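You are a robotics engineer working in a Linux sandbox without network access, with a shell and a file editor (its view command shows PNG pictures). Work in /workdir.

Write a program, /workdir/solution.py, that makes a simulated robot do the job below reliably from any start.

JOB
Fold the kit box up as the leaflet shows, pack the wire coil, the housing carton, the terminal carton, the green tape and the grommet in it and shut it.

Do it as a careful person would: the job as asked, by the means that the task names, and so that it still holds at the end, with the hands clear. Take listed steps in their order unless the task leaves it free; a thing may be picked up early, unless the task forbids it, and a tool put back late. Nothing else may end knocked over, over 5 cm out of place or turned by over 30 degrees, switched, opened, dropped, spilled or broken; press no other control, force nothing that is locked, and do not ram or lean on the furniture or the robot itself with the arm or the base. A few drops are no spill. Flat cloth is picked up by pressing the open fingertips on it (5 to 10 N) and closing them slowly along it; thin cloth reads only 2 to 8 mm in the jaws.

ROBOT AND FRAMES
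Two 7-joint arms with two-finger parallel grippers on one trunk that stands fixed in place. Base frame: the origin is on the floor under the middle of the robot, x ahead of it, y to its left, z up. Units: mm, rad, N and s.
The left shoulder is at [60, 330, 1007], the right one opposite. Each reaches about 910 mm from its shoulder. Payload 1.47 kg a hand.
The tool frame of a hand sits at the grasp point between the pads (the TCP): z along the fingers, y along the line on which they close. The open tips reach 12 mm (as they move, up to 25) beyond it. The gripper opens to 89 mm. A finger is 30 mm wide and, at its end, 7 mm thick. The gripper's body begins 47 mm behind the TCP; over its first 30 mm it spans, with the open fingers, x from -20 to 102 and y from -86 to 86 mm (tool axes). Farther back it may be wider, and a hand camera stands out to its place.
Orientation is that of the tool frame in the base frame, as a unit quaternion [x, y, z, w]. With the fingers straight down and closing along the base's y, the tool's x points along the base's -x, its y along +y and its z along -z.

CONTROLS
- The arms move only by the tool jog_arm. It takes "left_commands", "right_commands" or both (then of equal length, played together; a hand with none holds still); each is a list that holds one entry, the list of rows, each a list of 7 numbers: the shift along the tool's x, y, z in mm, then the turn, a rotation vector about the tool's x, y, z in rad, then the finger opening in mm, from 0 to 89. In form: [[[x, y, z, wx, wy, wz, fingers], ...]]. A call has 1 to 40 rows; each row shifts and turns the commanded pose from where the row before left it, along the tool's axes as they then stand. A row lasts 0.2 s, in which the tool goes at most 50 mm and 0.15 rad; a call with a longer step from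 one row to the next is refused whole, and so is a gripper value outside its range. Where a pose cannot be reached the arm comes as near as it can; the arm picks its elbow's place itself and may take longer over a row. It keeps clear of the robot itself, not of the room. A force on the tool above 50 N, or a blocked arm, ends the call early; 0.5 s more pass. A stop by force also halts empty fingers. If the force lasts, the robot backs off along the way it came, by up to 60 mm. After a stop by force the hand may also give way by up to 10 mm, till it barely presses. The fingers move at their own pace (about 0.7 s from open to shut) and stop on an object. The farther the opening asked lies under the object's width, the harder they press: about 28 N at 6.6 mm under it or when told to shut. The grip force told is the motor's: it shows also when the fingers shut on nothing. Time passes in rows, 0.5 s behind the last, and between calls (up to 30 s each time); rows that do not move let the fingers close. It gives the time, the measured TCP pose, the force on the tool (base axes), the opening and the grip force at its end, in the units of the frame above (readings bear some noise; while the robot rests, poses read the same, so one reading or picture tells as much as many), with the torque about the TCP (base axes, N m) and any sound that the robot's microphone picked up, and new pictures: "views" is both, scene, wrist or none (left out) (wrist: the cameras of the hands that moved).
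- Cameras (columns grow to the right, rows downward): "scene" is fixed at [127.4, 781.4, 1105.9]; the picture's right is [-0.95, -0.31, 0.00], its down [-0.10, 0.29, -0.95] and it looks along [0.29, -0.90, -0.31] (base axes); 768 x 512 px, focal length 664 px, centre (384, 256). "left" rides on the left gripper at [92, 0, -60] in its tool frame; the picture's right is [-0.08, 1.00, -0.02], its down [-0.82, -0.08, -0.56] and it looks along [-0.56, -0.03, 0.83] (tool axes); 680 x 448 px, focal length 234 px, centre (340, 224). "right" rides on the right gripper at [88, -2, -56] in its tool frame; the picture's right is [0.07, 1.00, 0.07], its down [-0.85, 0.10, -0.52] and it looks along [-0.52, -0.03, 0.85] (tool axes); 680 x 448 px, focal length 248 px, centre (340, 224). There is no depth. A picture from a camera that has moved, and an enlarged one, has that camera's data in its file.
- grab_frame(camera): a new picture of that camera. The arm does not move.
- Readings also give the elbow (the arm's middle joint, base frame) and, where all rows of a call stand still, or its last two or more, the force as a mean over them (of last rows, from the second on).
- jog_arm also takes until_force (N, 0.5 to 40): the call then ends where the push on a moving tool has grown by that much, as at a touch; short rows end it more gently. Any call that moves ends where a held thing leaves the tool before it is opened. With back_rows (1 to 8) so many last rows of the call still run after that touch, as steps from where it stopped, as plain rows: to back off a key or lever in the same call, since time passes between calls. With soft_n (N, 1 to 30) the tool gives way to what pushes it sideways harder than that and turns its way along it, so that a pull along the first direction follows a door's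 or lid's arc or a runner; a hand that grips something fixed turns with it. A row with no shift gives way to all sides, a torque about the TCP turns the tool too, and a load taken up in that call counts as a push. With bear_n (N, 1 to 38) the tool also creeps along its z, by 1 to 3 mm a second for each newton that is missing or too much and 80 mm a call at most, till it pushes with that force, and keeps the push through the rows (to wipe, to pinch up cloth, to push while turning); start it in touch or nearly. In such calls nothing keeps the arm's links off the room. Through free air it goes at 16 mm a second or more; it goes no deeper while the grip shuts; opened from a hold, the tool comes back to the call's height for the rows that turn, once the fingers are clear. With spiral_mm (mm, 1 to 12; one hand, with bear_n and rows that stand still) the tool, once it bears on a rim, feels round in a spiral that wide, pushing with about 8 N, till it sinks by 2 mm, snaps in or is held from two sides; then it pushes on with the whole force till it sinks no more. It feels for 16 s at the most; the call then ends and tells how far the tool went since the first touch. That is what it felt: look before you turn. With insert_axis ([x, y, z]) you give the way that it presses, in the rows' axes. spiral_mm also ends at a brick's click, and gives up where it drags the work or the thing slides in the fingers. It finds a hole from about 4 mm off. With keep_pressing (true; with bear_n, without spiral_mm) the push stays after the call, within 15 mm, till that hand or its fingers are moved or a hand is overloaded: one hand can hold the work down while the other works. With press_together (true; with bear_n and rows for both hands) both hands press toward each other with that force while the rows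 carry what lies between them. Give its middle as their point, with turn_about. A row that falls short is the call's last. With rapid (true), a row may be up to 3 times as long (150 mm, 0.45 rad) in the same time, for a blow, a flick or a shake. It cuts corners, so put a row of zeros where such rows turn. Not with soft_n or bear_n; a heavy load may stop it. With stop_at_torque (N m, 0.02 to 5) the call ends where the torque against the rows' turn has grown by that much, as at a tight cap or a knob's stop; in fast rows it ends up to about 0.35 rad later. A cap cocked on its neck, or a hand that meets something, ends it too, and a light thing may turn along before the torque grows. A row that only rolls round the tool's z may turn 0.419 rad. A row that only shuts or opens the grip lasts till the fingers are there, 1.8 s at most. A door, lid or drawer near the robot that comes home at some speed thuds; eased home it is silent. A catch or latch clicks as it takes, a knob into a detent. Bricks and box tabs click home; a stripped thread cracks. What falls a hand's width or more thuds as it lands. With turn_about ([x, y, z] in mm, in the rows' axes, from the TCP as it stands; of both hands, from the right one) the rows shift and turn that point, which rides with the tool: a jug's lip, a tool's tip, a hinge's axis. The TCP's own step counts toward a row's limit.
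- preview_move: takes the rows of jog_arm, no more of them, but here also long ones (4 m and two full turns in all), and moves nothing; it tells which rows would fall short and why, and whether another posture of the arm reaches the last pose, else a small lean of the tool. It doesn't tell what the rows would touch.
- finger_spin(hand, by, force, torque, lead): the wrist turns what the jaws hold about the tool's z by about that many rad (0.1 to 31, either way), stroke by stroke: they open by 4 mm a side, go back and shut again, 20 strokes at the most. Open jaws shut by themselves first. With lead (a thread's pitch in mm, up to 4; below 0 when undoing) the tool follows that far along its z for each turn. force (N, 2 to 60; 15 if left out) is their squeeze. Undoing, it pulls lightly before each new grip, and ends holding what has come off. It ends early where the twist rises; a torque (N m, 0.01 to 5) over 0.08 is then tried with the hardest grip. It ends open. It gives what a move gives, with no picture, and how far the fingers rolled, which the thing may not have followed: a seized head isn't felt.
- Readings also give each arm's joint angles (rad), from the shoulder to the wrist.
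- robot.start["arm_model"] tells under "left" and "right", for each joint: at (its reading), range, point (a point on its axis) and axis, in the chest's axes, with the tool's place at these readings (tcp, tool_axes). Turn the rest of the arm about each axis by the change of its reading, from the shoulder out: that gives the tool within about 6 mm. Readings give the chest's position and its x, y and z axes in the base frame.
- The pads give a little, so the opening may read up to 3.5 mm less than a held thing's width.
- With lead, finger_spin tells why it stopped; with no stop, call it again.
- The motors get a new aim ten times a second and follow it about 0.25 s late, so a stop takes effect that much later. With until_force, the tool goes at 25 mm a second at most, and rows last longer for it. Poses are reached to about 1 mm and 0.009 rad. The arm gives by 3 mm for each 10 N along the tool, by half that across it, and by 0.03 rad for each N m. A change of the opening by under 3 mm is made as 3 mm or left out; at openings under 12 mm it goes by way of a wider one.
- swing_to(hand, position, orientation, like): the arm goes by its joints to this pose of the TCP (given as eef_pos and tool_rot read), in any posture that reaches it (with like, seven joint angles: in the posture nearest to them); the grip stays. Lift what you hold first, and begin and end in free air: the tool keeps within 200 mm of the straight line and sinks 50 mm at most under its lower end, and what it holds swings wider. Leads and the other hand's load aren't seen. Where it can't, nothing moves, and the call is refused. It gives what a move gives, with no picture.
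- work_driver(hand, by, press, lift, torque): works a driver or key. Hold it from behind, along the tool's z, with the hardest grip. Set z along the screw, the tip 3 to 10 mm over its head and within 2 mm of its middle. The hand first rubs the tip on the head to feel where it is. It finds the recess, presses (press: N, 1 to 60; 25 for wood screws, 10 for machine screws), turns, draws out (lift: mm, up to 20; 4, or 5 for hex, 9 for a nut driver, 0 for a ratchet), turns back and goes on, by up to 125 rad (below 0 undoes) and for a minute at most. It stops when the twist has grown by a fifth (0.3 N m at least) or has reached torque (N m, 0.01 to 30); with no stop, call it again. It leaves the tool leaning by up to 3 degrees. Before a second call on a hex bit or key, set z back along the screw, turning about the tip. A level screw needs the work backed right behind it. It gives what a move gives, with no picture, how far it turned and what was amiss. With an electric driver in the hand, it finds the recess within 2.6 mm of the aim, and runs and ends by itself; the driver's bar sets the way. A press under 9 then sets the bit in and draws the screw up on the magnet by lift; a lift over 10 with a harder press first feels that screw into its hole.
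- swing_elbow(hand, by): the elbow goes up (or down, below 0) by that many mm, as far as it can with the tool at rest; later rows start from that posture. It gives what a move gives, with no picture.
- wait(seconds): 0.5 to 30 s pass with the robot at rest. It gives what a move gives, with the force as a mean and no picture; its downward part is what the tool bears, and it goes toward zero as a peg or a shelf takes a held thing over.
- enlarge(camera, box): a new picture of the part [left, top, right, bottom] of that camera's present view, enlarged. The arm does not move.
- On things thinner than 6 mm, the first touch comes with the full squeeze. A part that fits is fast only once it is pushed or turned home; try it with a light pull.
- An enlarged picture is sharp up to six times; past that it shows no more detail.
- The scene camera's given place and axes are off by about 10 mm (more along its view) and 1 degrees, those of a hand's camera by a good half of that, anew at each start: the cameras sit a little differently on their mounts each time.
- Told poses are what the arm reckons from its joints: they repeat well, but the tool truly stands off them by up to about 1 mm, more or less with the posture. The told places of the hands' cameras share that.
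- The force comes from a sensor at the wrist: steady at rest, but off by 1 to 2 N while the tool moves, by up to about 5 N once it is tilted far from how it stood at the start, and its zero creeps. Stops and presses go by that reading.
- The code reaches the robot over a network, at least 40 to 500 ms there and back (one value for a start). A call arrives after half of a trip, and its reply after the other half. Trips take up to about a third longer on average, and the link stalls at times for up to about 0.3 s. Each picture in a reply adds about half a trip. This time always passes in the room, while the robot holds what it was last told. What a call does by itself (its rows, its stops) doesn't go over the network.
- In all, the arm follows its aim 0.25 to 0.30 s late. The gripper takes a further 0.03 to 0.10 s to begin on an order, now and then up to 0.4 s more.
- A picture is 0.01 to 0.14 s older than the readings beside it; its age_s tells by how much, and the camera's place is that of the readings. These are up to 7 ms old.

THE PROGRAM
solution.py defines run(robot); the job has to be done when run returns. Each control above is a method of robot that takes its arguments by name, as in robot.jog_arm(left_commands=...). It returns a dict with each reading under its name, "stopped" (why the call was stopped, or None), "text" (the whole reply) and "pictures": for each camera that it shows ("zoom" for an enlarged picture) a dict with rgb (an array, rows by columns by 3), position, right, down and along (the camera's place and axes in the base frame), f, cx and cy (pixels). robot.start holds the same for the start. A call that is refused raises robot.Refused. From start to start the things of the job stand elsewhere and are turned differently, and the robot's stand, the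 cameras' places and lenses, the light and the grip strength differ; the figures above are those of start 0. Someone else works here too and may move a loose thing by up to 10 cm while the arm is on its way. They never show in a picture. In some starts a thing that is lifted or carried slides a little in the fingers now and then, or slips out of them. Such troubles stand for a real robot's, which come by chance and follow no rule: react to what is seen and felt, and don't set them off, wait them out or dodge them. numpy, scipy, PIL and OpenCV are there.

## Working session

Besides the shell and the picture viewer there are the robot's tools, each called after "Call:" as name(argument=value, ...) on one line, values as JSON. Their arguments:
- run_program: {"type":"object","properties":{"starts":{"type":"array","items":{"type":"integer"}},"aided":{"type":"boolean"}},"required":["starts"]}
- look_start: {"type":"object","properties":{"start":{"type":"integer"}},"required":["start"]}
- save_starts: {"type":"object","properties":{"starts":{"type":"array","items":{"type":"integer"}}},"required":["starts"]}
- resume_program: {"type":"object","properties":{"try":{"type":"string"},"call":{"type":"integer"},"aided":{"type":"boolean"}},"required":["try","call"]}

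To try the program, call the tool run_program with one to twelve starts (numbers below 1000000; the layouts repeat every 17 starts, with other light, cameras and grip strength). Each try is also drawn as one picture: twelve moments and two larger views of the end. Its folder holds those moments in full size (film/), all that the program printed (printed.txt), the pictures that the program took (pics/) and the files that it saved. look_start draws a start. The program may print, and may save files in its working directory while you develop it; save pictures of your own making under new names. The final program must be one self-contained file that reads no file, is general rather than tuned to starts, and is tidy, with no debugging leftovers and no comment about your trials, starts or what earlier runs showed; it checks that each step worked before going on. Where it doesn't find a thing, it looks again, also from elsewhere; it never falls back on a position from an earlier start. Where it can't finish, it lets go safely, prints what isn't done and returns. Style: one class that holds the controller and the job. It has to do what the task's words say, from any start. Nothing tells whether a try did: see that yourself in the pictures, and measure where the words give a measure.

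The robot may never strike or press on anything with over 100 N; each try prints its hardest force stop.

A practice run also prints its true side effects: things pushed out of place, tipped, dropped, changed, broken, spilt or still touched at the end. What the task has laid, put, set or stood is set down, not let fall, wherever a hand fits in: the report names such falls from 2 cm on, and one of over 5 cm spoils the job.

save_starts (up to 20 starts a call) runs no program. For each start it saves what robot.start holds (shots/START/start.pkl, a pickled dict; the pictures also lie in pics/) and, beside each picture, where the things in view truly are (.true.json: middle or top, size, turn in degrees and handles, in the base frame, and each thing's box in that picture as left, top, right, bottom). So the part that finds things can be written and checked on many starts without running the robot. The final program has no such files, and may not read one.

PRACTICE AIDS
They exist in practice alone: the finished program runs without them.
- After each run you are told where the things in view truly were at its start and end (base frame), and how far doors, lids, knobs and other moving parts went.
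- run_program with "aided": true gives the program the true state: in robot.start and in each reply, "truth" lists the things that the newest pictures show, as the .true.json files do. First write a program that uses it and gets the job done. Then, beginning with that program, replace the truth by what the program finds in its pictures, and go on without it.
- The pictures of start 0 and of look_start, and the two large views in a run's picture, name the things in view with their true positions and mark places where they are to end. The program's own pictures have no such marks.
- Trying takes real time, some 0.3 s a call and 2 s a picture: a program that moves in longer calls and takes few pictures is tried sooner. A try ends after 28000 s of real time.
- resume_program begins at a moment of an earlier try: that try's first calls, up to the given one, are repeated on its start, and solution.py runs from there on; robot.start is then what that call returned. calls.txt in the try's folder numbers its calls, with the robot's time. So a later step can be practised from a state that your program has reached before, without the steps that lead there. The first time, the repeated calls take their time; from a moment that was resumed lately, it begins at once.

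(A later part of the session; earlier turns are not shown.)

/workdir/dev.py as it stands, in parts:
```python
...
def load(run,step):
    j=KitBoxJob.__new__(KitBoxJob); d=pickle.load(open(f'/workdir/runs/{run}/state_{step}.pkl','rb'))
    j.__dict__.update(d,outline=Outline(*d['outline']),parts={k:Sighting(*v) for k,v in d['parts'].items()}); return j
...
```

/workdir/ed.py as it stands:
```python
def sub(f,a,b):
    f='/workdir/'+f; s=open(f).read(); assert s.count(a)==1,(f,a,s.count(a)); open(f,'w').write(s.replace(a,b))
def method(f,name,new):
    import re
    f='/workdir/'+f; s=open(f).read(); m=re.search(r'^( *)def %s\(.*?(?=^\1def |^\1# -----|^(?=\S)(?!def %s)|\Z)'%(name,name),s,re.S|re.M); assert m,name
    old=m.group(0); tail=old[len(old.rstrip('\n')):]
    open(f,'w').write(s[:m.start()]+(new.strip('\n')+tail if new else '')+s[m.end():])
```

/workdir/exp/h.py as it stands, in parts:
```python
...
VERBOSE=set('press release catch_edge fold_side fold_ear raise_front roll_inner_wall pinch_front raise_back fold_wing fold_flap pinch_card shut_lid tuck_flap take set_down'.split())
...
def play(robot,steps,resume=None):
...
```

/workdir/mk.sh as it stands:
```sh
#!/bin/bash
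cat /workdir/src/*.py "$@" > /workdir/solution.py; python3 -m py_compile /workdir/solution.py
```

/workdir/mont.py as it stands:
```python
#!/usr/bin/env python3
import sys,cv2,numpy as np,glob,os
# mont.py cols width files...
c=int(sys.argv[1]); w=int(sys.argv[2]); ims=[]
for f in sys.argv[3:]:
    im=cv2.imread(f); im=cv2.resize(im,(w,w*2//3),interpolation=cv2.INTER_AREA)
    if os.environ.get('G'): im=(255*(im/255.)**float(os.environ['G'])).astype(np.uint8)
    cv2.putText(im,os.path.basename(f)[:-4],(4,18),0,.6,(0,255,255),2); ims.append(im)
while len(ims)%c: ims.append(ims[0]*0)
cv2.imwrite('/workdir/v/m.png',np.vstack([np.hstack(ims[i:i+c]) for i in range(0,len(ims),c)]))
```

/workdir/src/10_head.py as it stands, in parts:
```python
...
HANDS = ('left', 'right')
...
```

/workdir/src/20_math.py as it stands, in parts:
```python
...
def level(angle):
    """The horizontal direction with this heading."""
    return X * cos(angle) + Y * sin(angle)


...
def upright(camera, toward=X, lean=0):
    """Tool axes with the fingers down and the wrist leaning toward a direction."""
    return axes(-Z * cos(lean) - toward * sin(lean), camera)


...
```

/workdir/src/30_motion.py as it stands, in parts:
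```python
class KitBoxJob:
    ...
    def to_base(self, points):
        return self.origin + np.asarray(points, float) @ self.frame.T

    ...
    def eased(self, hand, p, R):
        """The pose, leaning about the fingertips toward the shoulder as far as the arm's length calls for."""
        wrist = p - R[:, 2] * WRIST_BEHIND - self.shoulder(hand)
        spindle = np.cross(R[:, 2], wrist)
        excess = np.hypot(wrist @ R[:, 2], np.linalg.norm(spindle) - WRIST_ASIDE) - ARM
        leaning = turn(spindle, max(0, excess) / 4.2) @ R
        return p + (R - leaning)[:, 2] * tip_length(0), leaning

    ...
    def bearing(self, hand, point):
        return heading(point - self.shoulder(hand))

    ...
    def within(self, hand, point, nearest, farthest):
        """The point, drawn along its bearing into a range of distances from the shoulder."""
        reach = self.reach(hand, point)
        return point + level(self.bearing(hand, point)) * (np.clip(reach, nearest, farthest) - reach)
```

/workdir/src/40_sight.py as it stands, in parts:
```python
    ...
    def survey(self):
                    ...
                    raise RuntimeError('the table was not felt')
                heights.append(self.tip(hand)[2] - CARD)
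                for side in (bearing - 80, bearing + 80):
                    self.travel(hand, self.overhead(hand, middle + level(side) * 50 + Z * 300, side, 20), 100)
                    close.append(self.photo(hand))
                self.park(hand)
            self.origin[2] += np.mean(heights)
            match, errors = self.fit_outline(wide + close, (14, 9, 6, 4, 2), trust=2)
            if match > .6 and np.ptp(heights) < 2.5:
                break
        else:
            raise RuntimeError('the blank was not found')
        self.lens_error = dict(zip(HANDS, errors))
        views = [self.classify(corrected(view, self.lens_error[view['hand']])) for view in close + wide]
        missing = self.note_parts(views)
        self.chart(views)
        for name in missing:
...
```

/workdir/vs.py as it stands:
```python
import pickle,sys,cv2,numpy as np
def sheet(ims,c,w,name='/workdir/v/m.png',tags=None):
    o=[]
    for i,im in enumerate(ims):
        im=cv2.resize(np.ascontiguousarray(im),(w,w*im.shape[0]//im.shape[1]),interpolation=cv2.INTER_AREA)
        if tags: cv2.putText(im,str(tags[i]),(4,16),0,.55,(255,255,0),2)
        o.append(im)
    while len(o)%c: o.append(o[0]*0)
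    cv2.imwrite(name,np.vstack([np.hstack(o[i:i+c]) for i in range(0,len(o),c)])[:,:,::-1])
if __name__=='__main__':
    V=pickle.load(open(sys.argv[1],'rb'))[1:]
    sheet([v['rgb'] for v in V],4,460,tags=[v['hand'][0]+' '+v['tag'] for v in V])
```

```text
truly, at the start (base frame, mm): kit box middle [580.0, -76.0, 734.0], turned 3.0 degrees; wire coil middle [751.0, -288.0, 741.0]; kit box inside top [580.0, -75.0, 736.0], turned 3.0 degrees; housing carton middle [676.0, 358.0, 748.0], turned -13.0 degrees; terminal carton middle [443.0, -284.0, 746.0], turned 124.0 degrees; green tape middle [461.0, -438.0, 743.0], turned -103.0 degrees; grommet middle [830.0, 240.0, 747.0], turned -85.0 degrees; kit box left lid wing middle [459.0, 160.0, 734.0], turned to 0.0 degrees (shut 90.0, open 0.0); kit box left back ear middle [456.0, 38.0, 734.0], turned to 0.0 degrees (shut 90.0, open 0.0); kit box lid middle [566.0, 162.0, 734.0], turned to 0.0 degrees (shut 90.0, open 0.0); kit box back wall middle [573.0, 46.0, 734.0], turned to -0.0 degrees (shut 90.0, open 0.0); kit box lid flap middle [559.0, 275.0, 734.0], turned to 0.0 degrees (shut 90.0, open 0.0); kit box left front ear middle [470.0, -206.0, 734.0], turned to -0.0 degrees (shut 90.0, open 0.0); kit box left side middle [463.0, -83.0, 734.0], turned to 0.0 degrees (shut 90.0, open 0.0); kit box right lid wing middle [672.0, 172.0, 734.0], turned to 0.0 degrees (shut 90.0, open 0.0); kit box inner wall middle [590.0, -256.0, 734.0], turned to 0.0 degrees (shut 90.0, open 0.0)
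truly, at the end (base frame, mm): kit box middle [531.0, -80.0, 734.0], turned -6.0 degrees; kit box inside top [531.0, -78.0, 736.0], turned -6.0 degrees; housing carton middle [579.0, -38.0, 751.0], turned -97.0 degrees; green tape middle [493.0, -64.0, 746.0], turned -28.0 degrees; grommet middle [516.0, -14.0, 750.0], turned 178.0 degrees; kit box wall top middle [521.0, -173.0, 785.0], turned to 88.6 degrees (shut 90.0, open 0.0); kit box front wall middle [520.0, -176.0, 760.0], turned to 89.4 degrees (shut 90.0, open 0.0); kit box lid flap middle [522.0, -164.0, 764.0], turned to 87.1 degrees (shut 90.0, open 0.0); kit box lid middle [532.0, -73.0, 785.0], turned to 92.5 degrees (shut 90.0, open 0.0); kit box left lid wing middle [444.0, -67.0, 765.0], turned to 88.0 degrees (shut 90.0, open 0.0); kit box left side middle [440.0, -70.0, 760.0], turned to 90.0 degrees (shut 90.0, open 0.0); kit box right lid wing middle [618.0, -85.0, 765.0], turned to 88.2 degrees (shut 90.0, open 0.0); kit box right side middle [622.0, -90.0, 760.0], turned to 89.7 degrees (shut 90.0, open 0.0)
truly, parts that move: kit box left lid wing turns from 90 (shut) to 0 (open) degrees: 0 at the start, -0.4 to 148 on the way, 88 at the end; kit box left back ear turns from 90 (shut) to 0 (open) degrees: 0 at the start, -30.6 to 156.2 on the way, 89.5 at the end; kit box lid turns from 90 (shut) to 0 (open) degrees: 0 at the start, -1.8 to 92.5 on the way, 92.5 at the end; kit box back wall turns from 90 (shut) to 0 (open) degrees: -0 at the start, -0 to 87.5 on the way, 87.5 at the end; kit box lid flap turns from 90 (shut) to 0 (open) degrees: 0 at the start, -30.6 to 132.1 on the way, 87.1 at the end; kit box left front ear turns from 90 (shut) to 0 (open) degrees: -0 at the start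, -30.7 to 152.3 on the way, 89.6 at the end; kit box left side turns from 90 (shut) to 0 (open) degrees: 0 at the start, 0 to 147.4 on the way, 90 at the end; kit box right lid wing turns from 90 (shut) to 0 (open) degrees: 0 at the start, 0 to 148.3 on the way, 88.2 at the end

start 1028: the program ran to its end; ended at 193 s after 100 calls; force stops 0; side effects: none; picture: runs/087_start1028/film.png
truly, at the start (base frame, mm): kit box middle [621.0, 25.0, 740.0], turned 50.0 degrees; wire coil middle [732.0, -230.0, 748.0]; kit box inside top [619.0, 26.0, 742.0], turned 50.0 degrees; housing carton middle [656.0, 462.0, 753.0], turned -53.0 degrees; terminal carton middle [494.0, 496.0, 752.0], turned 165.0 degrees; green tape middle [592.0, -418.0, 748.0], turned -101.0 degrees; grommet middle [584.0, -265.0, 753.0], turned -11.0 degrees; kit box lid middle [438.0, 180.0, 740.0], turned to -0.0 degrees (shut 90.0, open 0.0); kit box left lid wing middle [366.0, 100.0, 740.0], turned to 0.0 degrees (shut 90.0, open 0.0); kit box back wall middle [528.0, 104.0, 740.0], turned to -0.0 degrees (shut 90.0, open 0.0); kit box right lid wing middle [505.0, 263.0, 740.0], turned to 0.0 degrees (shut 90.0, open 0.0); kit box lid flap middle [353.0, 252.0, 740.0], turned to 0.0 degrees (shut 90.0, open 0.0); kit box left back ear middle [452.0, 14.0, 740.0], turned to 0.0 degrees (shut 90.0, open 0.0); kit box right back ear middle [604.0, 193.0, 740.0], turned to 0.0 degrees (shut 90.0, open 0.0); kit box left side middle [545.0, -65.0, 740.0], turned to 0.0 degrees (shut 90.0, open 0.0); kit box right side middle [697.0, 114.0, 740.0], turned to 0.0 degrees (shut 90.0, open 0.0)
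truly, at the end (base frame, mm): kit box middle [622.0, 25.0, 741.0], turned 50.0 degrees; wire coil middle [732.0, -230.0, 748.0]; kit box inside top [621.0, 26.0, 742.0], turned 50.0 degrees; housing carton middle [656.0, 462.0, 753.0], turned -53.0 degrees; terminal carton middle [494.0, 496.0, 752.0], turned 165.0 degrees; green tape middle [592.0, -418.0, 748.0], turned -101.0 degrees; grommet middle [584.0, -265.0, 753.0], turned -11.0 degrees; kit box right lid wing middle [507.0, 263.0, 741.0], turned to 0.0 degrees (shut 90.0, open 0.0); kit box lid flap middle [354.0, 252.0, 740.0], turned to -0.0 degrees (shut 90.0, open 0.0); kit box lid middle [440.0, 179.0, 740.0], turned to 0.0 degrees (shut 90.0, open 0.0); kit box right back ear middle [605.0, 192.0, 741.0], turned to 0.0 degrees (shut 90.0, open 0.0); kit box back wall middle [529.0, 104.0, 740.0], turned to -0.0 degrees (shut 90.0, open 0.0); kit box left front ear middle [640.0, -144.0, 741.0], turned to 0.0 degrees (shut 90.0, open 0.0); spray bottle middle [862.0, 398.0, 874.0], turned -99.0 degrees; kit box left lid wing middle [368.0, 100.0, 740.0], turned to 0.0 degrees (shut 90.0, open 0.0)
truly, parts that move: kit box lid turns from 90 (shut) to 0 (open) degrees: -0 at the start, -0 to -0 on the way, 0 at the end; kit box left lid wing turns from 90 (shut) to 0 (open) degrees: 0 at the start, 0 to 0 on the way, 0 at the end; kit box back wall turns from 90 (shut) to 0 (open) degrees: -0 at the start, -0 to -0 on the way, -0 at the end; kit box right lid wing turns from 90 (shut) to 0 (open) degrees: 0 at the start, 0 to 0 on the way, 0 at the end; kit box lid flap turns from 90 (shut) to 0 (open) degrees: 0 at the start, 0 to 0 on the way, -0 at the end; kit box left back ear turns from 90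 (shut) to 0 (open) degrees: 0 at the start, 0 to 0 on the way, 0 at the end; kit box right back ear turns from 90 (shut) to 0 (open) degrees: 0 at the start, 0 to 0 on the way, 0 at the end; kit box left side turns from 90 (shut) to 0 (open) degrees: 0 at the start, 0 to 0 on the way, 0 at the end
Stopped, because the blank was not found. Not done: finding the things, laying the blank out, folding the sides, folding the front, folding the back, folding the wings and the flap, packing the parts, shutting the box.

start 1029: the program ran to its end; ended at 873 s after 341 calls; force stops 0; side effects: none; picture: runs/087_start1029/film.png
truly, at the start (base frame, mm): kit box middle [565.0, -165.0, 732.0], turned 10.0 degrees; wire coil middle [582.0, -501.0, 739.0]; kit box inside top [565.0, -164.0, 733.0], turned 10.0 degrees; housing carton middle [472.0, 242.0, 746.0], turned -150.0 degrees; terminal carton middle [449.0, -457.0, 744.0], turned 106.0 degrees; green tape middle [357.0, 155.0, 740.0], turned -84.0 degrees; grommet middle [392.0, -245.0, 744.0], turned 4.0 degrees; kit box left back ear middle [429.0, -65.0, 732.0], turned to 0.0 degrees (shut 90.0, open 0.0); kit box left lid wing middle [418.0, 56.0, 732.0], turned to 0.0 degrees (shut 90.0, open 0.0); kit box back wall middle [544.0, -45.0, 732.0], turned to -0.0 degrees (shut 90.0, open 0.0); kit box lid middle [524.0, 71.0, 732.0], turned to 0.0 degrees (shut 90.0, open 0.0); kit box left front ear middle [471.0, -306.0, 732.0], turned to -0.0 degrees (shut 90.0, open 0.0); kit box left side middle [450.0, -185.0, 732.0], turned to 0.0 degrees (shut 90.0, open 0.0); kit box lid flap middle [505.0, 181.0, 732.0], turned to 0.0 degrees (shut 90.0, open 0.0); kit box right lid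 wing middle [629.0, 92.0, 732.0], turned to 0.0 degrees (shut 90.0, open 0.0); kit box right back ear middle [659.0, -25.0, 732.0], turned to 0.0 degrees (shut 90.0, open 0.0)
truly, at the end (base frame, mm): kit box middle [498.0, -129.0, 732.0], turned -1.0 degrees; kit box inside top [498.0, -127.0, 733.0], turned -1.0 degrees; green tape middle [462.0, -117.0, 743.0], turned 122.0 degrees; kit box wall top middle [497.0, -222.0, 783.0], turned to 89.7 degrees (shut 90.0, open 0.0); kit box front wall middle [497.0, -226.0, 758.0], turned to 89.4 degrees (shut 90.0, open 0.0); kit box inner wall middle [497.0, -218.0, 758.0], turned to 89.5 degrees (shut 90.0, open 0.0); kit box lid flap middle [497.0, -215.0, 755.0], turned to 88.5 degrees (shut 90.0, open 0.0); kit box lid middle [498.0, -124.0, 780.0], turned to 91.8 degrees (shut 90.0, open 0.0); kit box left lid wing middle [411.0, -126.0, 760.0], turned to 88.3 degrees (shut 90.0, open 0.0); kit box left side middle [406.0, -128.0, 758.0], turned to 89.4 degrees (shut 90.0, open 0.0); kit box right lid wing middle [586.0, -128.0, 760.0], turned to 88.2 degrees (shut 90.0, open 0.0); kit box right side middle [590.0, -130.0, 758.0], turned to 89.4 degrees (shut 90.0, open 0.0)
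truly, parts that move: kit box left back ear turns from 90 (shut) to 0 (open) degrees: 0 at the start, -29.6 to 154.7 on the way, 89.8 at the end; kit box left lid wing turns from 90 (shut) to 0 (open) degrees: 0 at the start, -0.1 to 148.3 on the way, 88.3 at the end; kit box back wall turns from 90 (shut) to 0 (open) degrees: -0 at the start, -0.3 to 90.2 on the way, 90.2 at the end; kit box lid turns from 90 (shut) to 0 (open) degrees: 0 at the start, -1.7 to 91.8 on the way, 91.8 at the end; kit box left front ear turns from 90 (shut) to 0 (open) degrees: -0 at the start, -29.6 to 153.2 on the way, 89.6 at the end; kit box left side turns from 90 (shut) to 0 (open) degrees: 0 at the start, 0 to 147 on the way, 89.4 at the end; kit box lid flap turns from 90 (shut) to 0 (open) degrees: 0 at the start, -30.5 to 131.8 on the way, 88.5 at the end; kit box right lid wing turns from 90 (shut) to 0 (open) degrees: 0 at the start, -0.1 to 148 on the way, 88.2 at the end

start 1030: the program ran to its end; ended at 802 s after 357 calls; force stops 0; side effects: none; picture: runs/087_start1030/film.png
truly, at the start (base frame, mm): kit box middle [640.0, -123.0, 733.0], turned 0.0 degrees; wire coil middle [808.0, -369.0, 740.0]; kit box inside top [640.0, -121.0, 735.0], turned 0.0 degrees; housing carton middle [557.0, -382.0, 748.0], turned 53.0 degrees; terminal carton middle [754.0, 329.0, 745.0], turned 173.0 degrees; green tape middle [532.0, 346.0, 741.0], turned 8.0 degrees; grommet middle [662.0, -473.0, 746.0], turned -11.0 degrees; kit box left lid wing middle [532.0, 119.0, 733.0], turned to 0.0 degrees (shut 90.0, open 0.0); kit box left back ear middle [522.0, -2.0, 733.0], turned to 0.0 degrees (shut 90.0, open 0.0); kit box lid middle [639.0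, 117.0, 733.0], turned to 0.0 degrees (shut 90.0, open 0.0); kit box lid flap middle [638.0, 229.0, 733.0], turned to 0.0 degrees (shut 90.0, open 0.0); kit box back wall middle [639.0, 0.0, 733.0], turned to -0.0 degrees (shut 90.0, open 0.0); kit box left front ear middle [524.0, -246.0, 733.0], turned to -0.0 degrees (shut 90.0, open 0.0); kit box left side middle [523.0, -123.0, 733.0], turned to 0.0 degrees (shut 90.0, open 0.0); kit box right lid wing middle [746.0, 121.0, 733.0], turned to 0.0 degrees (shut 90.0, open 0.0); kit box wall top middle [641.0, -274.0, 733.0], turned to -0.0 degrees (shut 90.0, open 0.0)
truly, at the end (base frame, mm): kit box middle [565.0, 140.0, 733.0], turned 10.0 degrees; wire coil middle [607.0, 112.0, 743.0]; kit box inside top [565.0, 142.0, 735.0], turned 10.0 degrees; housing carton middle [599.0, 194.0, 751.0], turned 99.0 degrees; terminal carton middle [529.0, 86.0, 748.0], turned -170.0 degrees; green tape middle [526.0, 143.0, 744.0], turned 175.0 degrees; grommet middle [532.0, 200.0, 749.0], turned 102.0 degrees; kit box back wall middle [549.0, 236.0, 759.0], turned to 87.5 degrees (shut 90.0, open 0.0); kit box left back ear middle [488.0, 222.0, 759.0], turned to 89.5 degrees (shut 90.0, open 0.0); kit box right back ear middle [612.0, 243.0, 759.0], turned to 89.5 degrees (shut 90.0, open 0.0); kit box lid middle [564.0, 147.0, 784.0], turned to 92.7 degrees (shut 90.0, open 0.0); kit box left lid wing middle [478.0, 129.0, 764.0], turned to 88.2 degrees (shut 90.0, open 0.0); kit box left side middle [475.0, 125.0, 759.0], turned to 90.1 degrees (shut 90.0, open 0.0); kit box right lid wing middle [651.0, 158.0, 764.0], turned to 88.2 degrees (shut 90.0, open 0.0); kit box right side middle [655.0, 155.0, 759.0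], turned to 90.2 degrees (shut 90.0, open 0.0); kit box wall top middle [581.0, 48.0, 785.0], turned to 88.7 degrees (shut 90.0, open 0.0)
truly, parts that move: kit box left lid wing turns from 90 (shut) to 0 (open) degrees: 0 at the start, 0 to 148.2 on the way, 88.2 at the end; kit box left back ear turns from 90 (shut) to 0 (open) degrees: 0 at the start, -40.8 to 155.4 on the way, 89.5 at the end; kit box lid turns from 90 (shut) to 0 (open) degrees: 0 at the start, -1.7 to 92.7 on the way, 92.7 at the end; kit box lid flap turns from 90 (shut) to 0 (open) degrees: 0 at the start, -31.7 to 132.4 on the way, 87 at the end; kit box back wall turns from 90 (shut) to 0 (open) degrees: -0 at the start, -0 to 87.5 on the way, 87.5 at the end; kit box left front ear turns from 90 (shut) to 0 (open) degrees: -0 at the start, -40.8 to 153.7 on the way, 89.6 at the end; kit box left side turns from 90 (shut) to 0 (open) degrees: 0 at the start, 0 to 149.7 on the way, 90.1 at the end; kit box right lid wing turns from 90 (shut) to 0 (open) degrees: 0 at the start, 0 to 148.4 on the way, 88.2 at the end

start 1031: the program ran to its end; ended at 699 s after 311 calls; force stops 0; side effects: none; picture: runs/087_start1031/film.png
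truly, at the start (base frame, mm): kit box middle [457.0, -83.0, 739.0], turned -10.0 degrees; wire coil middle [693.0, -482.0, 745.0]; kit box inside top [458.0, -81.0, 740.0], turned -10.0 degrees; housing carton middle [404.0, -389.0, 751.0], turned -161.0 degrees; terminal carton middle [503.0, -369.0, 750.0], turned 25.0 degrees; green tape middle [423.0, 374.0, 747.0], turned -114.0 degrees; grommet middle [379.0, 298.0, 750.0], turned -173.0 degrees; kit box inner wall middle [425.0, -260.0, 739.0], turned to 0.0 degrees (shut 90.0, open 0.0); kit box wall top middle [430.0, -232.0, 739.0], turned to -0.0 degrees (shut 90.0, open 0.0); kit box front wall middle [435.0, -203.0, 739.0], turned to -0.0 degrees (shut 90.0, open 0.0); kit box right front ear middle [551.0, -225.0, 739.0], turned to -0.0 degrees (shut 90.0, open 0.0); kit box left back ear middle [364.0, 58.0, 739.0], turned to 0.0 degrees (shut 90.0, open 0.0); kit box left lid wing middle [396.0, 175.0, 739.0], turned to 0.0 degrees (shut 90.0, open 0.0); kit box left front ear middle [320.0, -183.0, 739.0], turned to -0.0 degrees (shut 90.0, open 0.0); kit box back wall middle [479.0, 37.0, 739.0], turned to -0.0 degrees (shut 90.0, open 0.0); kit box lid middle [500.0, 152.0, 739.0], turned to 0.0 degrees (shut 90.0, open 0.0)
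truly, at the end (base frame, mm): kit box middle [431.0, -68.0, 739.0], turned -1.0 degrees; housing carton middle [475.0, -22.0, 754.0], turned -91.0 degrees; green tape middle [395.0, -55.0, 750.0], turned 123.0 degrees; grommet middle [412.0, -2.0, 753.0], turned 91.0 degrees; spray bottle middle [399.0, -587.0, 872.0], turned -38.0 degrees; kit box wall top middle [429.0, -161.0, 790.0], turned to 90.1 degrees (shut 90.0, open 0.0); kit box front wall middle [429.0, -165.0, 765.0], turned to 89.4 degrees (shut 90.0, open 0.0); kit box lid flap middle [430.0, -153.0, 770.0], turned to 87.5 degrees (shut 90.0, open 0.0); box leaflet middle [772.0, -196.0, 870.0], turned -91.0 degrees; kit box lid middle [432.0, -61.0, 790.0], turned to 92.2 degrees (shut 90.0, open 0.0); kit box right lid wing middle [519.0, -66.0, 770.0], turned to 88.3 degrees (shut 90.0, open 0.0); kit box right side middle [523.0, -70.0, 765.0], turned to 90.0 degrees (shut 90.0, open 0.0)
truly, parts that move: kit box inner wall turns from 90 (shut) to 0 (open) degrees: 0 at the start, 0 to 108.4 on the way, 89.1 at the end; kit box wall top turns from 90 (shut) to 0 (open) degrees: -0 at the start, -0 to 96.1 on the way, 90.1 at the end; kit box front wall turns from 90 (shut) to 0 (open) degrees: -0 at the start, -0 to 90.5 on the way, 89.4 at the end; kit box right front ear turns from 90 (shut) to 0 (open) degrees: -0 at the start, -42 to 152 on the way, 89.6 at the end; kit box left back ear turns from 90 (shut) to 0 (open) degrees: 0 at the start, -37.7 to 153.5 on the way, 89.4 at the end; kit box left lid wing turns from 90 (shut) to 0 (open) degrees: 0 at the start, 0 to 148.2 on the way, 88.2 at the end; kit box left front ear turns from 90 (shut) to 0 (open) degrees: -0 at the start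, -37.8 to 153.2 on the way, 89.6 at the end; kit box back wall turns from 90 (shut) to 0 (open) degrees: -0 at the start, -0.1 to 87.5 on the way, 87.5 at the end

start 1032: the program ran to its end; ended at 825 s after 323 calls; force stops 0; side effects: none; picture: runs/087_start1032/film.png
truly, at the start (base frame, mm): kit box middle [536.0, -253.0, 737.0], turned 13.0 degrees; wire coil middle [345.0, -465.0, 745.0]; kit box inside top [535.0, -252.0, 739.0], turned 13.0 degrees; housing carton middle [602.0, 209.0, 750.0], turned -44.0 degrees; terminal carton middle [444.0, -530.0, 749.0], turned -37.0 degrees; green tape middle [588.0, -518.0, 745.0], turned 155.0 degrees; grommet middle [760.0, 51.0, 749.0], turned -28.0 degrees; kit box right lid wing middle [586.0, 7.0, 737.0], turned to 0.0 degrees (shut 90.0, open 0.0); kit box lid middle [483.0, -20.0, 737.0], turned to 0.0 degrees (shut 90.0, open 0.0); kit box lid flap middle [458.0, 89.0, 737.0], turned to 0.0 degrees (shut 90.0, open 0.0); kit box right back ear middle [623.0, -109.0, 737.0], turned to 0.0 degrees (shut 90.0, open 0.0); kit box back wall middle [509.0, -134.0, 737.0], turned to -0.0 degrees (shut 90.0, open 0.0); kit box left lid wing middle [377.0, -41.0, 737.0], turned to 0.0 degrees (shut 90.0, open 0.0); kit box left front ear middle [449.0, -399.0, 737.0], turned to -0.0 degrees (shut 90.0, open 0.0); kit box left back ear middle [395.0, -161.0, 737.0], turned to 0.0 degrees (shut 90.0, open 0.0); kit box inner wall middle [576.0, -429.0, 737.0], turned to 0.0 degrees (shut 90.0, open 0.0)
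truly, at the end (base frame, mm): kit box middle [473.0, -94.0, 737.0], turned -2.0 degrees; wire coil middle [508.0, -130.0, 748.0]; kit box inside top [473.0, -92.0, 739.0], turned -2.0 degrees; housing carton middle [518.0, -47.0, 753.0], turned -92.0 degrees; terminal carton middle [425.0, -140.0, 752.0], turned -2.0 degrees; green tape middle [436.0, -80.0, 748.0], turned -100.0 degrees; grommet middle [453.0, -29.0, 752.0], turned -94.0 degrees; kit box wall top middle [469.0, -187.0, 788.0], turned to 91.0 degrees (shut 90.0, open 0.0); kit box front wall middle [469.0, -191.0, 763.0], turned to 89.4 degrees (shut 90.0, open 0.0); kit box lid flap middle [469.0, -179.0, 769.0], turned to 87.6 degrees (shut 90.0, open 0.0); kit box inner wall middle [469.0, -184.0, 763.0], turned to 88.2 degrees (shut 90.0, open 0.0); kit box lid middle [473.0, -87.0, 789.0], turned to 92.0 degrees (shut 90.0, open 0.0); spray bottle middle [808.0, 314.0, 871.0], turned -46.0 degrees; kit box right lid wing middle [560.0, -94.0, 769.0], turned to 88.2 degrees (shut 90.0, open 0.0); kit box right side middle [564.0, -98.0, 763.0], turned to 90.2 degrees (shut 90.0, open 0.0); kit box left side middle [381.0, -90.0, 763.0], turned to 90.1 degrees (shut 90.0, open 0.0)
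truly, parts that move: kit box right lid wing turns from 90 (shut) to 0 (open) degrees: 0 at the start, 0 to 148 on the way, 88.2 at the end; kit box lid turns from 90 (shut) to 0 (open) degrees: 0 at the start, -1.9 to 92.2 on the way, 92 at the end; kit box lid flap turns from 90 (shut) to 0 (open) degrees: 0 at the start, -30.1 to 132.2 on the way, 87.6 at the end; kit box right back ear turns from 90 (shut) to 0 (open) degrees: 0 at the start, -40.8 to 154.7 on the way, 87.5 at the end; kit box back wall turns from 90 (shut) to 0 (open) degrees: -0 at the start, -0 to 87.6 on the way, 87.5 at the end; kit box left lid wing turns from 90 (shut) to 0 (open) degrees: 0 at the start, 0 to 148 on the way, 88.1 at the end; kit box left front ear turns from 90 (shut) to 0 (open) degrees: -0 at the start, -30.7 to 152.8 on the way, 89.6 at the end; kit box left back ear turns from 90 (shut) to 0 (open) degrees: 0 at the start, -30.7 to 154.4 on the way, 89.5 at the end

start 1033: the program ran to its end; ended at 713 s after 314 calls; force stops 0; side effects: none; picture: runs/087_start1033/film.png
truly, at the start (base frame, mm): kit box middle [619.0, 151.0, 746.0], turned 174.0 degrees; wire coil middle [726.0, -273.0, 753.0]; kit box inside top [619.0, 150.0, 747.0], turned 174.0 degrees; housing carton middle [430.0, 286.0, 759.0], turned -70.0 degrees; terminal carton middle [598.0, 488.0, 757.0], turned -14.0 degrees; green tape middle [662.0, -431.0, 753.0], turned 104.0 degrees; grommet middle [540.0, -267.0, 758.0], turned -113.0 degrees; kit box lid flap middle [582.0, -198.0, 746.0], turned to 0.0 degrees (shut 90.0, open 0.0); kit box right side middle [503.0, 164.0, 746.0], turned to 0.0 degrees (shut 90.0, open 0.0); kit box lid middle [594.0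, -87.0, 746.0], turned to 0.0 degrees (shut 90.0, open 0.0); kit box right lid wing middle [487.0, -79.0, 746.0], turned to 0.0 degrees (shut 90.0, open 0.0); kit box right back ear middle [490.0, 43.0, 746.0], turned to 0.0 degrees (shut 90.0, open 0.0); kit box right front ear middle [516.0, 286.0, 746.0], turned to -0.0 degrees (shut 90.0, open 0.0); kit box left lid wing middle [700.0, -101.0, 746.0], turned to 0.0 degrees (shut 90.0, open 0.0); kit box back wall middle [607.0, 30.0, 746.0], turned to -0.0 degrees (shut 90.0, open 0.0); kit box front wall middle [632.0, 273.0, 746.0], turned to -0.0 degrees (shut 90.0, open 0.0)
truly, at the end (base frame, mm): kit box middle [506.0, 108.0, 746.0], turned 175.0 degrees; wire coil middle [545.0, 140.0, 756.0]; kit box inside top [505.0, 106.0, 747.0], turned 175.0 degrees; housing carton middle [545.0, 57.0, 762.0], turned -95.0 degrees; terminal carton middle [464.0, 160.0, 760.0], turned -5.0 degrees; green tape middle [467.0, 99.0, 756.0], turned -170.0 degrees; grommet middle [477.0, 44.0, 761.0], turned -37.0 degrees; kit box wall top middle [514.0, 201.0, 797.0], turned to 90.7 degrees (shut 90.0, open 0.0); kit box front wall middle [514.0, 204.0, 771.0], turned to 89.4 degrees (shut 90.0, open 0.0); kit box inner wall middle [514.0, 197.0, 771.0], turned to 88.5 degrees (shut 90.0, open 0.0); kit box lid middle [505.0, 103.0, 793.0], turned to 92.4 degrees (shut 90.0, open 0.0); kit box right side middle [414.0, 116.0, 771.0], turned to 90.0 degrees (shut 90.0, open 0.0); kit box right lid wing middle [418.0, 113.0, 773.0], turned to 88.0 degrees (shut 90.0, open 0.0); spray bottle middle [796.0, -528.0, 879.0], turned -39.0 degrees; kit box left lid wing middle [593.0, 98.0, 773.0], turned to 88.2 degrees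 (shut 90.0, open 0.0); kit box left side middle [597.0, 100.0, 771.0], turned to 89.5 degrees (shut 90.0, open 0.0)
truly, parts that move: kit box lid flap turns from 90 (shut) to 0 (open) degrees: 0 at the start, -31.2 to 131.9 on the way, 87.8 at the end; kit box right side turns from 90 (shut) to 0 (open) degrees: 0 at the start, 0 to 150.3 on the way, 90 at the end; kit box lid turns from 90 (shut) to 0 (open) degrees: 0 at the start, -1.8 to 92.4 on the way, 92.4 at the end; kit box right lid wing turns from 90 (shut) to 0 (open) degrees: 0 at the start, 0 to 147.4 on the way, 88 at the end; kit box right back ear turns from 90 (shut) to 0 (open) degrees: 0 at the start, -43.2 to 153.9 on the way, 89.6 at the end; kit box right front ear turns from 90 (shut) to 0 (open) degrees: -0 at the start, -43.2 to 153.1 on the way, 89.6 at the end; kit box left lid wing turns from 90 (shut) to 0 (open) degrees: 0 at the start, 0 to 148.2 on the way, 88.2 at the end; kit box back wall turns from 90 (shut) to 0 (open) degrees: -0 at the start, -0 to 89.7 on the way, 89.7 at the end

start 1034: the program ran to its end; ended at 655 s after 296 calls; force stops 0; side effects: none; picture: runs/087_start1034/film.png
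truly, at the start (base frame, mm): kit box middle [519.0, -129.0, 737.0], turned 11.0 degrees; wire coil middle [743.0, -302.0, 744.0]; kit box inside top [518.0, -127.0, 739.0], turned 11.0 degrees; housing carton middle [486.0, 390.0, 751.0], turned -69.0 degrees; terminal carton middle [545.0, -481.0, 749.0], turned -146.0 degrees; green tape middle [391.0, -397.0, 746.0], turned 91.0 degrees; grommet middle [602.0, 238.0, 749.0], turned 69.0 degrees; kit box left lid wing middle [366.0, 88.0, 737.0], turned to 0.0 degrees (shut 90.0, open 0.0); kit box left front ear middle [428.0, -272.0, 737.0], turned to -0.0 degrees (shut 90.0, open 0.0); kit box lid middle [472.0, 106.0, 737.0], turned to 0.0 degrees (shut 90.0, open 0.0); kit box left back ear middle [380.0, -33.0, 737.0], turned to 0.0 degrees (shut 90.0, open 0.0); kit box left side middle [404.0, -152.0, 737.0], turned to 0.0 degrees (shut 90.0, open 0.0); kit box lid flap middle [450.0, 216.0, 737.0], turned to 0.0 degrees (shut 90.0, open 0.0); kit box back wall middle [495.0, -9.0, 737.0], turned to -0.0 degrees (shut 90.0, open 0.0); kit box front wall middle [543.0, -249.0, 737.0], turned to -0.0 degrees (shut 90.0, open 0.0); kit box wall top middle [548.0, -277.0, 737.0], turned to -0.0 degrees (shut 90.0, open 0.0)
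truly, at the end (base frame, mm): kit box middle [494.0, -115.0, 737.0], turned 4.0 degrees; kit box inside top [494.0, -113.0, 739.0], turned 4.0 degrees; housing carton middle [535.0, -64.0, 754.0], turned -86.0 degrees; grommet middle [470.0, -52.0, 752.0], turned -30.0 degrees; kit box wall top middle [500.0, -208.0, 788.0], turned to 92.3 degrees (shut 90.0, open 0.0); kit box front wall middle [500.0, -212.0, 763.0], turned to 89.5 degrees (shut 90.0, open 0.0); kit box inner wall middle [500.0, -204.0, 763.0], turned to 86.9 degrees (shut 90.0, open 0.0); kit box lid flap middle [500.0, -201.0, 760.0], turned to 87.9 degrees (shut 90.0, open 0.0); kit box lid middle [494.0, -110.0, 785.0], turned to 92.3 degrees (shut 90.0, open 0.0); kit box left lid wing middle [407.0, -118.0, 765.0], turned to 88.1 degrees (shut 90.0, open 0.0); kit box left side middle [403.0, -120.0, 763.0], turned to 90.2 degrees (shut 90.0, open 0.0); kit box right lid wing middle [582.0, -107.0, 765.0], turned to 88.3 degrees (shut 90.0, open 0.0); kit box right side middle [586.0, -109.0, 763.0], turned to 90.0 degrees (shut 90.0, open 0.0); spray bottle middle [869.0, 409.0, 870.0], turned 138.0 degrees
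truly, parts that move: kit box left lid wing turns from 90 (shut) to 0 (open) degrees: 0 at the start, 0 to 148 on the way, 88.1 at the end; kit box left front ear turns from 90 (shut) to 0 (open) degrees: -0 at the start, -29.4 to 153.8 on the way, 89.6 at the end; kit box lid turns from 90 (shut) to 0 (open) degrees: 0 at the start, -1.9 to 92.3 on the way, 92.3 at the end; kit box left back ear turns from 90 (shut) to 0 (open) degrees: 0 at the start, -29.3 to 154.9 on the way, 89.6 at the end; kit box left side turns from 90 (shut) to 0 (open) degrees: 0 at the start, 0 to 147.1 on the way, 90.2 at the end; kit box lid flap turns from 90 (shut) to 0 (open) degrees: 0 at the start, -30.1 to 131.8 on the way, 87.9 at the end; kit box back wall turns from 90 (shut) to 0 (open) degrees: -0 at the start, -0 to 89.8 on the way, 89.8 at the end; kit box front wall turns from 90 (shut) to 0 (open) degrees: -0 at the start, -0 to 90.5 on the way, 89.5 at the end

start 1037: the program ran to its end; ended at 733 s after 321 calls; force stops 0; side effects: none; picture: runs/087_start1037/film.png
truly, at the start (base frame, mm): kit box middle [412.0, -158.0, 746.0], turned 0.0 degrees; wire coil middle [481.0, -420.0, 752.0]; kit box inside top [412.0, -156.0, 747.0], turned 0.0 degrees; housing carton middle [346.0, 311.0, 759.0], turned 56.0 degrees; terminal carton middle [435.0, -504.0, 758.0], turned -115.0 degrees; green tape middle [451.0, 292.0, 754.0], turned 120.0 degrees; grommet middle [533.0, -551.0, 757.0], turned 47.0 degrees; kit box back wall middle [413.0, -36.0, 746.0], turned to -0.0 degrees (shut 90.0, open 0.0); kit box right back ear middle [530.0, -37.0, 746.0], turned to 0.0 degrees (shut 90.0, open 0.0); kit box lid middle [413.0, 81.0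, 746.0], turned to 0.0 degrees (shut 90.0, open 0.0); kit box right lid wing middle [520.0, 84.0, 746.0], turned to 0.0 degrees (shut 90.0, open 0.0); kit box right side middle [529.0, -158.0, 746.0], turned to 0.0 degrees (shut 90.0, open 0.0); kit box inner wall middle [411.0, -337.0, 746.0], turned to 0.0 degrees (shut 90.0, open 0.0); kit box left back ear middle [296.0, -35.0, 746.0], turned to 0.0 degrees (shut 90.0, open 0.0); kit box wall top middle [411.0, -309.0, 746.0], turned to -0.0 degrees (shut 90.0, open 0.0); kit box left lid wing middle [306.0, 85.0, 746.0], turned to 0.0 degrees (shut 90.0, open 0.0)
truly, at the end (base frame, mm): kit box middle [437.0, -133.0, 746.0], turned -7.0 degrees; kit box inside top [437.0, -131.0, 747.0], turned -7.0 degrees; housing carton middle [488.0, -90.0, 762.0], turned -96.0 degrees; terminal carton middle [385.0, -175.0, 761.0], turned 173.0 degrees; green tape middle [403.0, -116.0, 757.0], turned -26.0 degrees; kit box wall top middle [425.0, -225.0, 797.0], turned to 90.5 degrees (shut 90.0, open 0.0); kit box front wall middle [425.0, -229.0, 771.0], turned to 89.4 degrees (shut 90.0, open 0.0); kit box inner wall middle [426.0, -222.0, 772.0], turned to 88.7 degrees (shut 90.0, open 0.0); kit box lid flap middle [426.0, -218.0, 769.0], turned to 88.0 degrees (shut 90.0, open 0.0); kit box lid middle [438.0, -128.0, 794.0], turned to 92.2 degrees (shut 90.0, open 0.0); kit box right side middle [528.0, -144.0, 771.0], turned to 90.4 degrees (shut 90.0, open 0.0); kit box right lid wing middle [524.0, -141.0, 773.0], turned to 88.1 degrees (shut 90.0, open 0.0); box leaflet middle [780.0, -213.0, 877.0], turned -95.0 degrees; kit box left lid wing middle [351.0, -119.0, 773.0], turned to 88.1 degrees (shut 90.0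, open 0.0); kit box left side middle [347.0, -121.0, 771.0], turned to 90.7 degrees (shut 90.0, open 0.0)
truly, parts that move: kit box back wall turns from 90 (shut) to 0 (open) degrees: -0 at the start, -0 to 89.9 on the way, 89.9 at the end; kit box right back ear turns from 90 (shut) to 0 (open) degrees: 0 at the start, -38.2 to 153.4 on the way, 89.6 at the end; kit box lid turns from 90 (shut) to 0 (open) degrees: 0 at the start, -1.7 to 92.2 on the way, 92.2 at the end; kit box right lid wing turns from 90 (shut) to 0 (open) degrees: 0 at the start, 0 to 147.4 on the way, 88.1 at the end; kit box right side turns from 90 (shut) to 0 (open) degrees: 0 at the start, 0 to 149.1 on the way, 90.4 at the end; kit box inner wall turns from 90 (shut) to 0 (open) degrees: 0 at the start, 0 to 107.8 on the way, 88.7 at the end; kit box left back ear turns from 90 (shut) to 0 (open) degrees: 0 at the start, -40.8 to 155.6 on the way, 89.6 at the end; kit box wall top turns from 90 (shut) to 0 (open) degrees: -0 at the start, -0 to 97.6 on the way, 90.5 at the end
```

```bash
cd /workdir; cat > exp/rl.py <<'E'
VERBOSE.add('survey')
def run(robot):
    j=play(robot,['survey'])
E
./mk.sh exp/h.py exp/rl.py; ls runs/087_start1028/pics/*.png | xargs -n1 basename | head -12 | tr '\n' ' '; python3 mont.py 4 330 $(ls runs/087_start1028/pics/*.png | sed -n 4,11p)
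```

```text
000_left.png 000_right.png 000_scene.png 005_left.png 007_right.png 011_left.png 013_right.png 026_left.png 031_left.png 039_right.png 043_right.png 049_left.png xargs: basename: terminated by signal 13
```

Call:
run_program(starts=[1028], aided=true)

```text
start 1028: the program ran to its end; ended at 191 s after 98 calls; force stops 0; side effects: none; picture: runs/088_start1028/film.png
truly, at the start (base frame, mm): kit box middle [621.0, 25.0, 740.0], turned 50.0 degrees; wire coil middle [732.0, -230.0, 748.0]; kit box inside top [619.0, 26.0, 742.0], turned 50.0 degrees; housing carton middle [656.0, 462.0, 753.0], turned -53.0 degrees; terminal carton middle [494.0, 496.0, 752.0], turned 165.0 degrees; green tape middle [592.0, -418.0, 748.0], turned -101.0 degrees; grommet middle [584.0, -265.0, 753.0], turned -11.0 degrees; kit box lid middle [438.0, 180.0, 740.0], turned to -0.0 degrees (shut 90.0, open 0.0); kit box left lid wing middle [366.0, 100.0, 740.0], turned to 0.0 degrees (shut 90.0, open 0.0); kit box back wall middle [528.0, 104.0, 740.0], turned to -0.0 degrees (shut 90.0, open 0.0); kit box right lid wing middle [505.0, 263.0, 740.0], turned to 0.0 degrees (shut 90.0, open 0.0); kit box lid flap middle [353.0, 252.0, 740.0], turned to 0.0 degrees (shut 90.0, open 0.0); kit box left back ear middle [452.0, 14.0, 740.0], turned to 0.0 degrees (shut 90.0, open 0.0); kit box right back ear middle [604.0, 193.0, 740.0], turned to 0.0 degrees (shut 90.0, open 0.0); kit box left side middle [545.0, -65.0, 740.0], turned to 0.0 degrees (shut 90.0, open 0.0); kit box right side middle [697.0, 114.0, 740.0], turned to 0.0 degrees (shut 90.0, open 0.0)
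truly, at the end (base frame, mm): kit box middle [622.0, 25.0, 741.0], turned 50.0 degrees; wire coil middle [732.0, -230.0, 748.0]; kit box inside top [621.0, 26.0, 742.0], turned 50.0 degrees; housing carton middle [656.0, 462.0, 753.0], turned -53.0 degrees; terminal carton middle [494.0, 496.0, 752.0], turned 165.0 degrees; green tape middle [592.0, -418.0, 748.0], turned -101.0 degrees; grommet middle [584.0, -265.0, 753.0], turned -11.0 degrees; kit box right lid wing middle [506.0, 263.0, 741.0], turned to 0.0 degrees (shut 90.0, open 0.0); kit box lid flap middle [354.0, 252.0, 740.0], turned to 0.0 degrees (shut 90.0, open 0.0); kit box lid middle [440.0, 180.0, 740.0], turned to -0.0 degrees (shut 90.0, open 0.0); kit box right back ear middle [605.0, 193.0, 741.0], turned to 0.0 degrees (shut 90.0, open 0.0); kit box back wall middle [529.0, 104.0, 741.0], turned to 0.0 degrees (shut 90.0, open 0.0); kit box left front ear middle [640.0, -144.0, 741.0], turned to 0.0 degrees (shut 90.0, open 0.0); spray bottle middle [862.0, 398.0, 874.0], turned -99.0 degrees; kit box left lid wing middle [368.0, 100.0, 740.0], turned to 0.0 degrees (shut 90.0, open 0.0)
truly, parts that move: kit box lid turns from 90 (shut) to 0 (open) degrees: -0 at the start, -0 to -0 on the way, -0 at the end; kit box left lid wing turns from 90 (shut) to 0 (open) degrees: 0 at the start, 0 to 0 on the way, 0 at the end; kit box back wall turns from 90 (shut) to 0 (open) degrees: -0 at the start, -0 to -0 on the way, 0 at the end; kit box right lid wing turns from 90 (shut) to 0 (open) degrees: 0 at the start, 0 to 0 on the way, 0 at the end; kit box lid flap turns from 90 (shut) to 0 (open) degrees: 0 at the start, 0 to 0 on the way, 0 at the end; kit box left back ear turns from 90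 (shut) to 0 (open) degrees: 0 at the start, 0 to 0 on the way, 0 at the end; kit box right back ear turns from 90 (shut) to 0 (open) degrees: 0 at the start, 0 to 0 on the way, 0 at the end; kit box left side turns from 90 (shut) to 0 (open) degrees: 0 at the start, 0 to 0 on the way, 0 at the end
FAILED 98 RuntimeError('the blank was not found') ['g', 'survey']
elbow -486@0
```

View /workdir/v/m.png

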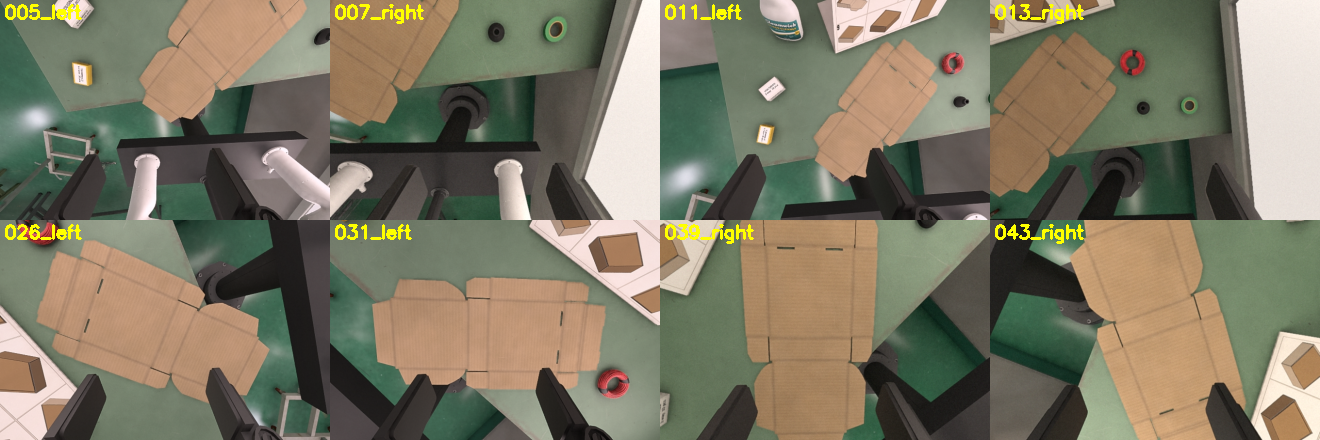

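```bash
cd /workdir && cut -c1-160 runs/088_start1028/log.txt | head -30
```

```text
1 t1     survey r (416.2 -203.0 322.9) F(0.0 0.1 -0.1) w88.7/0  box 621.0 24.9 49.7
   swing 14 right [22.9, -388.2, 1297.0] [ 0.7 -0.4 -0.5  2.1 -0.3  0.9  0.3]
18 t29     survey l (-0.2 -0.8 2.3) F(0.2 -0.1 0.8) w0.0/22  box -3.7 -4.6 -0.3
   swing 22 left [203.0, 332.1, 1267.8] [-0.2  0.3  0.6  1.8  0.2  1.1 -1.6]
28 t52     survey r (-6.1 0.8 5.3) F(0.4 0.1 0.8) w0.0/22  
   swing 35 right [232.1, -256.9, 1238.9] [ 0.3  0.5  0.3  1.5  0.2  1.2 -1.6]
36 t70   fit_outline  0.87  box -1.3 0.8 -0.1
50 t91     survey l (-1.2 1.2 1.2) F(0.3 -0.0 0.4) w0.0/22  box -6.8 -1.0 -0.4
59 t113     survey r (-9.9 3.1 4.0) F(0.2 0.2 0.9) w0.0/22  
   swing 66 right [227.0, -250.9, 1241.1] [ 0.4  0.5  0.2  1.5  0.3  1.2 -1.6]
67 t130   fit_outline  0.87  box -0.3 0.8 -0.1
81 t151     survey l (-1.6 0.1 1.3) F(0.4 0.3 0.4) w0.0/22  box -6.5 -1.0 -0.5
90 t173     survey r (-9.7 2.6 4.5) F(0.2 0.2 0.7) w0.0/22  
   swing 97 right [241.0, -270.1, 1236.0] [ 0.2  0.5  0.5  1.4  0.1  1.2 -1.5]
98 t190   fit_outline  0.88  box -0.2 1.0 -0.0
Traceback (most recent call last):
  File "solution.py", line 1504, in play
    (getattr(j,s) if isinstance(s,str) else lambda:s(j))(); name=s if isinstance(s,str) else s.__name__
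    ~~~~~~~~~~~~~~~~~~~~~~~~~~~~~~~~~~~~~~~~~~~~~~~~~~~~^^
  File "solution.py", line 1472, in g
    r=f(j,*a,**k); h=a[0] if a and isinstance(a[0],str) and a[0] in HANDS else None
  File "solution.py", line 733, in survey
    raise RuntimeError('the blank was not found')
RuntimeError: the blank was not found

 []
98 t190 fail l (184.9 346.1 309.2) F(0.2 0.1 -0.6) w88.7/0  
[ 0.3 -0.2 -0.4  2.  -0.1  1.4 -0.1]
98 t190 fail r (-408.8 -158.8 308.6) F(0.4 0.3 0.3) w88.7/0  
[-0.2 -0.2  0.1  2.   0.   1.4 -0.2]
```

```bash
cd /workdir && cat > t42.py <<'E'
from dev import *
import os
rows={}
for d in sorted(glob.glob('runs/0[678]*_start*/state_survey.pkl')):
    run=d.split('/')[1]
    try: j=load(run,'survey')
    except Exception: continue
    if 'kit box' not in j.T: continue
    o=[]
    for h in HANDS:
        m=j.within(h,j.to_base([0,85,0]),450,620); p,R=j.eased(h,j.within(h,j.origin,0,660)+Z*60,upright(level(j.bearing(h,m)))); o.append(15*abs(R[2,0]))
    rows.setdefault(int(run.split('start')[1])%17,[]).append((*o,j.origin[2]-j.T['kit box']['foot_top_z'][0]))
for k in sorted(rows): A=np.array(rows[k]); print(k,len(A),'corner drop',A[:,:2].mean(0).round(1),'dz',A[:,2].mean().round(1),A[:,2].min().round(1),A[:,2].max().round(1))
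E
python3 t42.py; grep -h "catch_edge" runs/0[678]*/log.txt | sed -E 's/.*catch_edge +[lr] \(([^ ]+) ([^ ]+) ([^ )]+)\).*/\3/' | awk '$1>1.9 && $1<7.2 && NF==1 {print $1}' | sort -n | awk '{a[NR]=$1} END{print NR, a[1], a[int(NR*.05)], a[int(NR*.5)], a[int(NR*.95)], a[int(NR*.99)], a[NR]}'
```

```text
0 3 corner drop [0. 0.] dz 0.9 0.7 1.1
1 2 corner drop [0. 0.] dz -0.1 -0.2 -0.0
2 3 corner drop [0. 0.] dz 0.4 0.3 0.5
3 3 corner drop [0. 0.] dz 0.2 -0.0 0.6
4 3 corner drop [0. 0.] dz 0.6 0.5 0.8
5 4 corner drop [0. 0.] dz 0.4 0.1 0.8
6 2 corner drop [0. 0.] dz 0.5 0.3 0.6
7 4 corner drop [0. 0.] dz 0.2 -0.0 0.5
8 3 corner drop [0. 0.] dz 0.8 0.4 1.1
9 2 corner drop [0. 0.] dz 1.1 1.0 1.1
10 3 corner drop [0. 0.] dz 0.4 0.3 0.5
11 7 corner drop [0. 0.] dz 1.2 0.7 2.1
12 5 corner drop [0. 0.] dz 0.4 0.3 0.7
13 10 corner drop [0. 0.] dz 0.7 -0.1 1.2
14 5 corner drop [0. 0.] dz 0.1 -0.3 0.4
15 4 corner drop [0. 0.] dz 0.9 0.7 1.1
16 2 corner drop [0. 0.] dz 0.6 0.5 0.7
190 2.1 2.7 3.3 3.9 4.2 7.0
```

```bash
cd /workdir && cat > e1.py <<'E'
from ed import *
sub('src/40_sight.py','np.ptp(heights) < 2.5','np.ptp(heights) < 6')
E
PYTHONPATH=/workdir python3 e1.py; ./mk.sh && awk 'length>120' solution.py; python3 -c "import solution" && cp -r src old/src_089; grep -nE "pickle|open\(|truth" solution.py
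```

```text
(no output)
```

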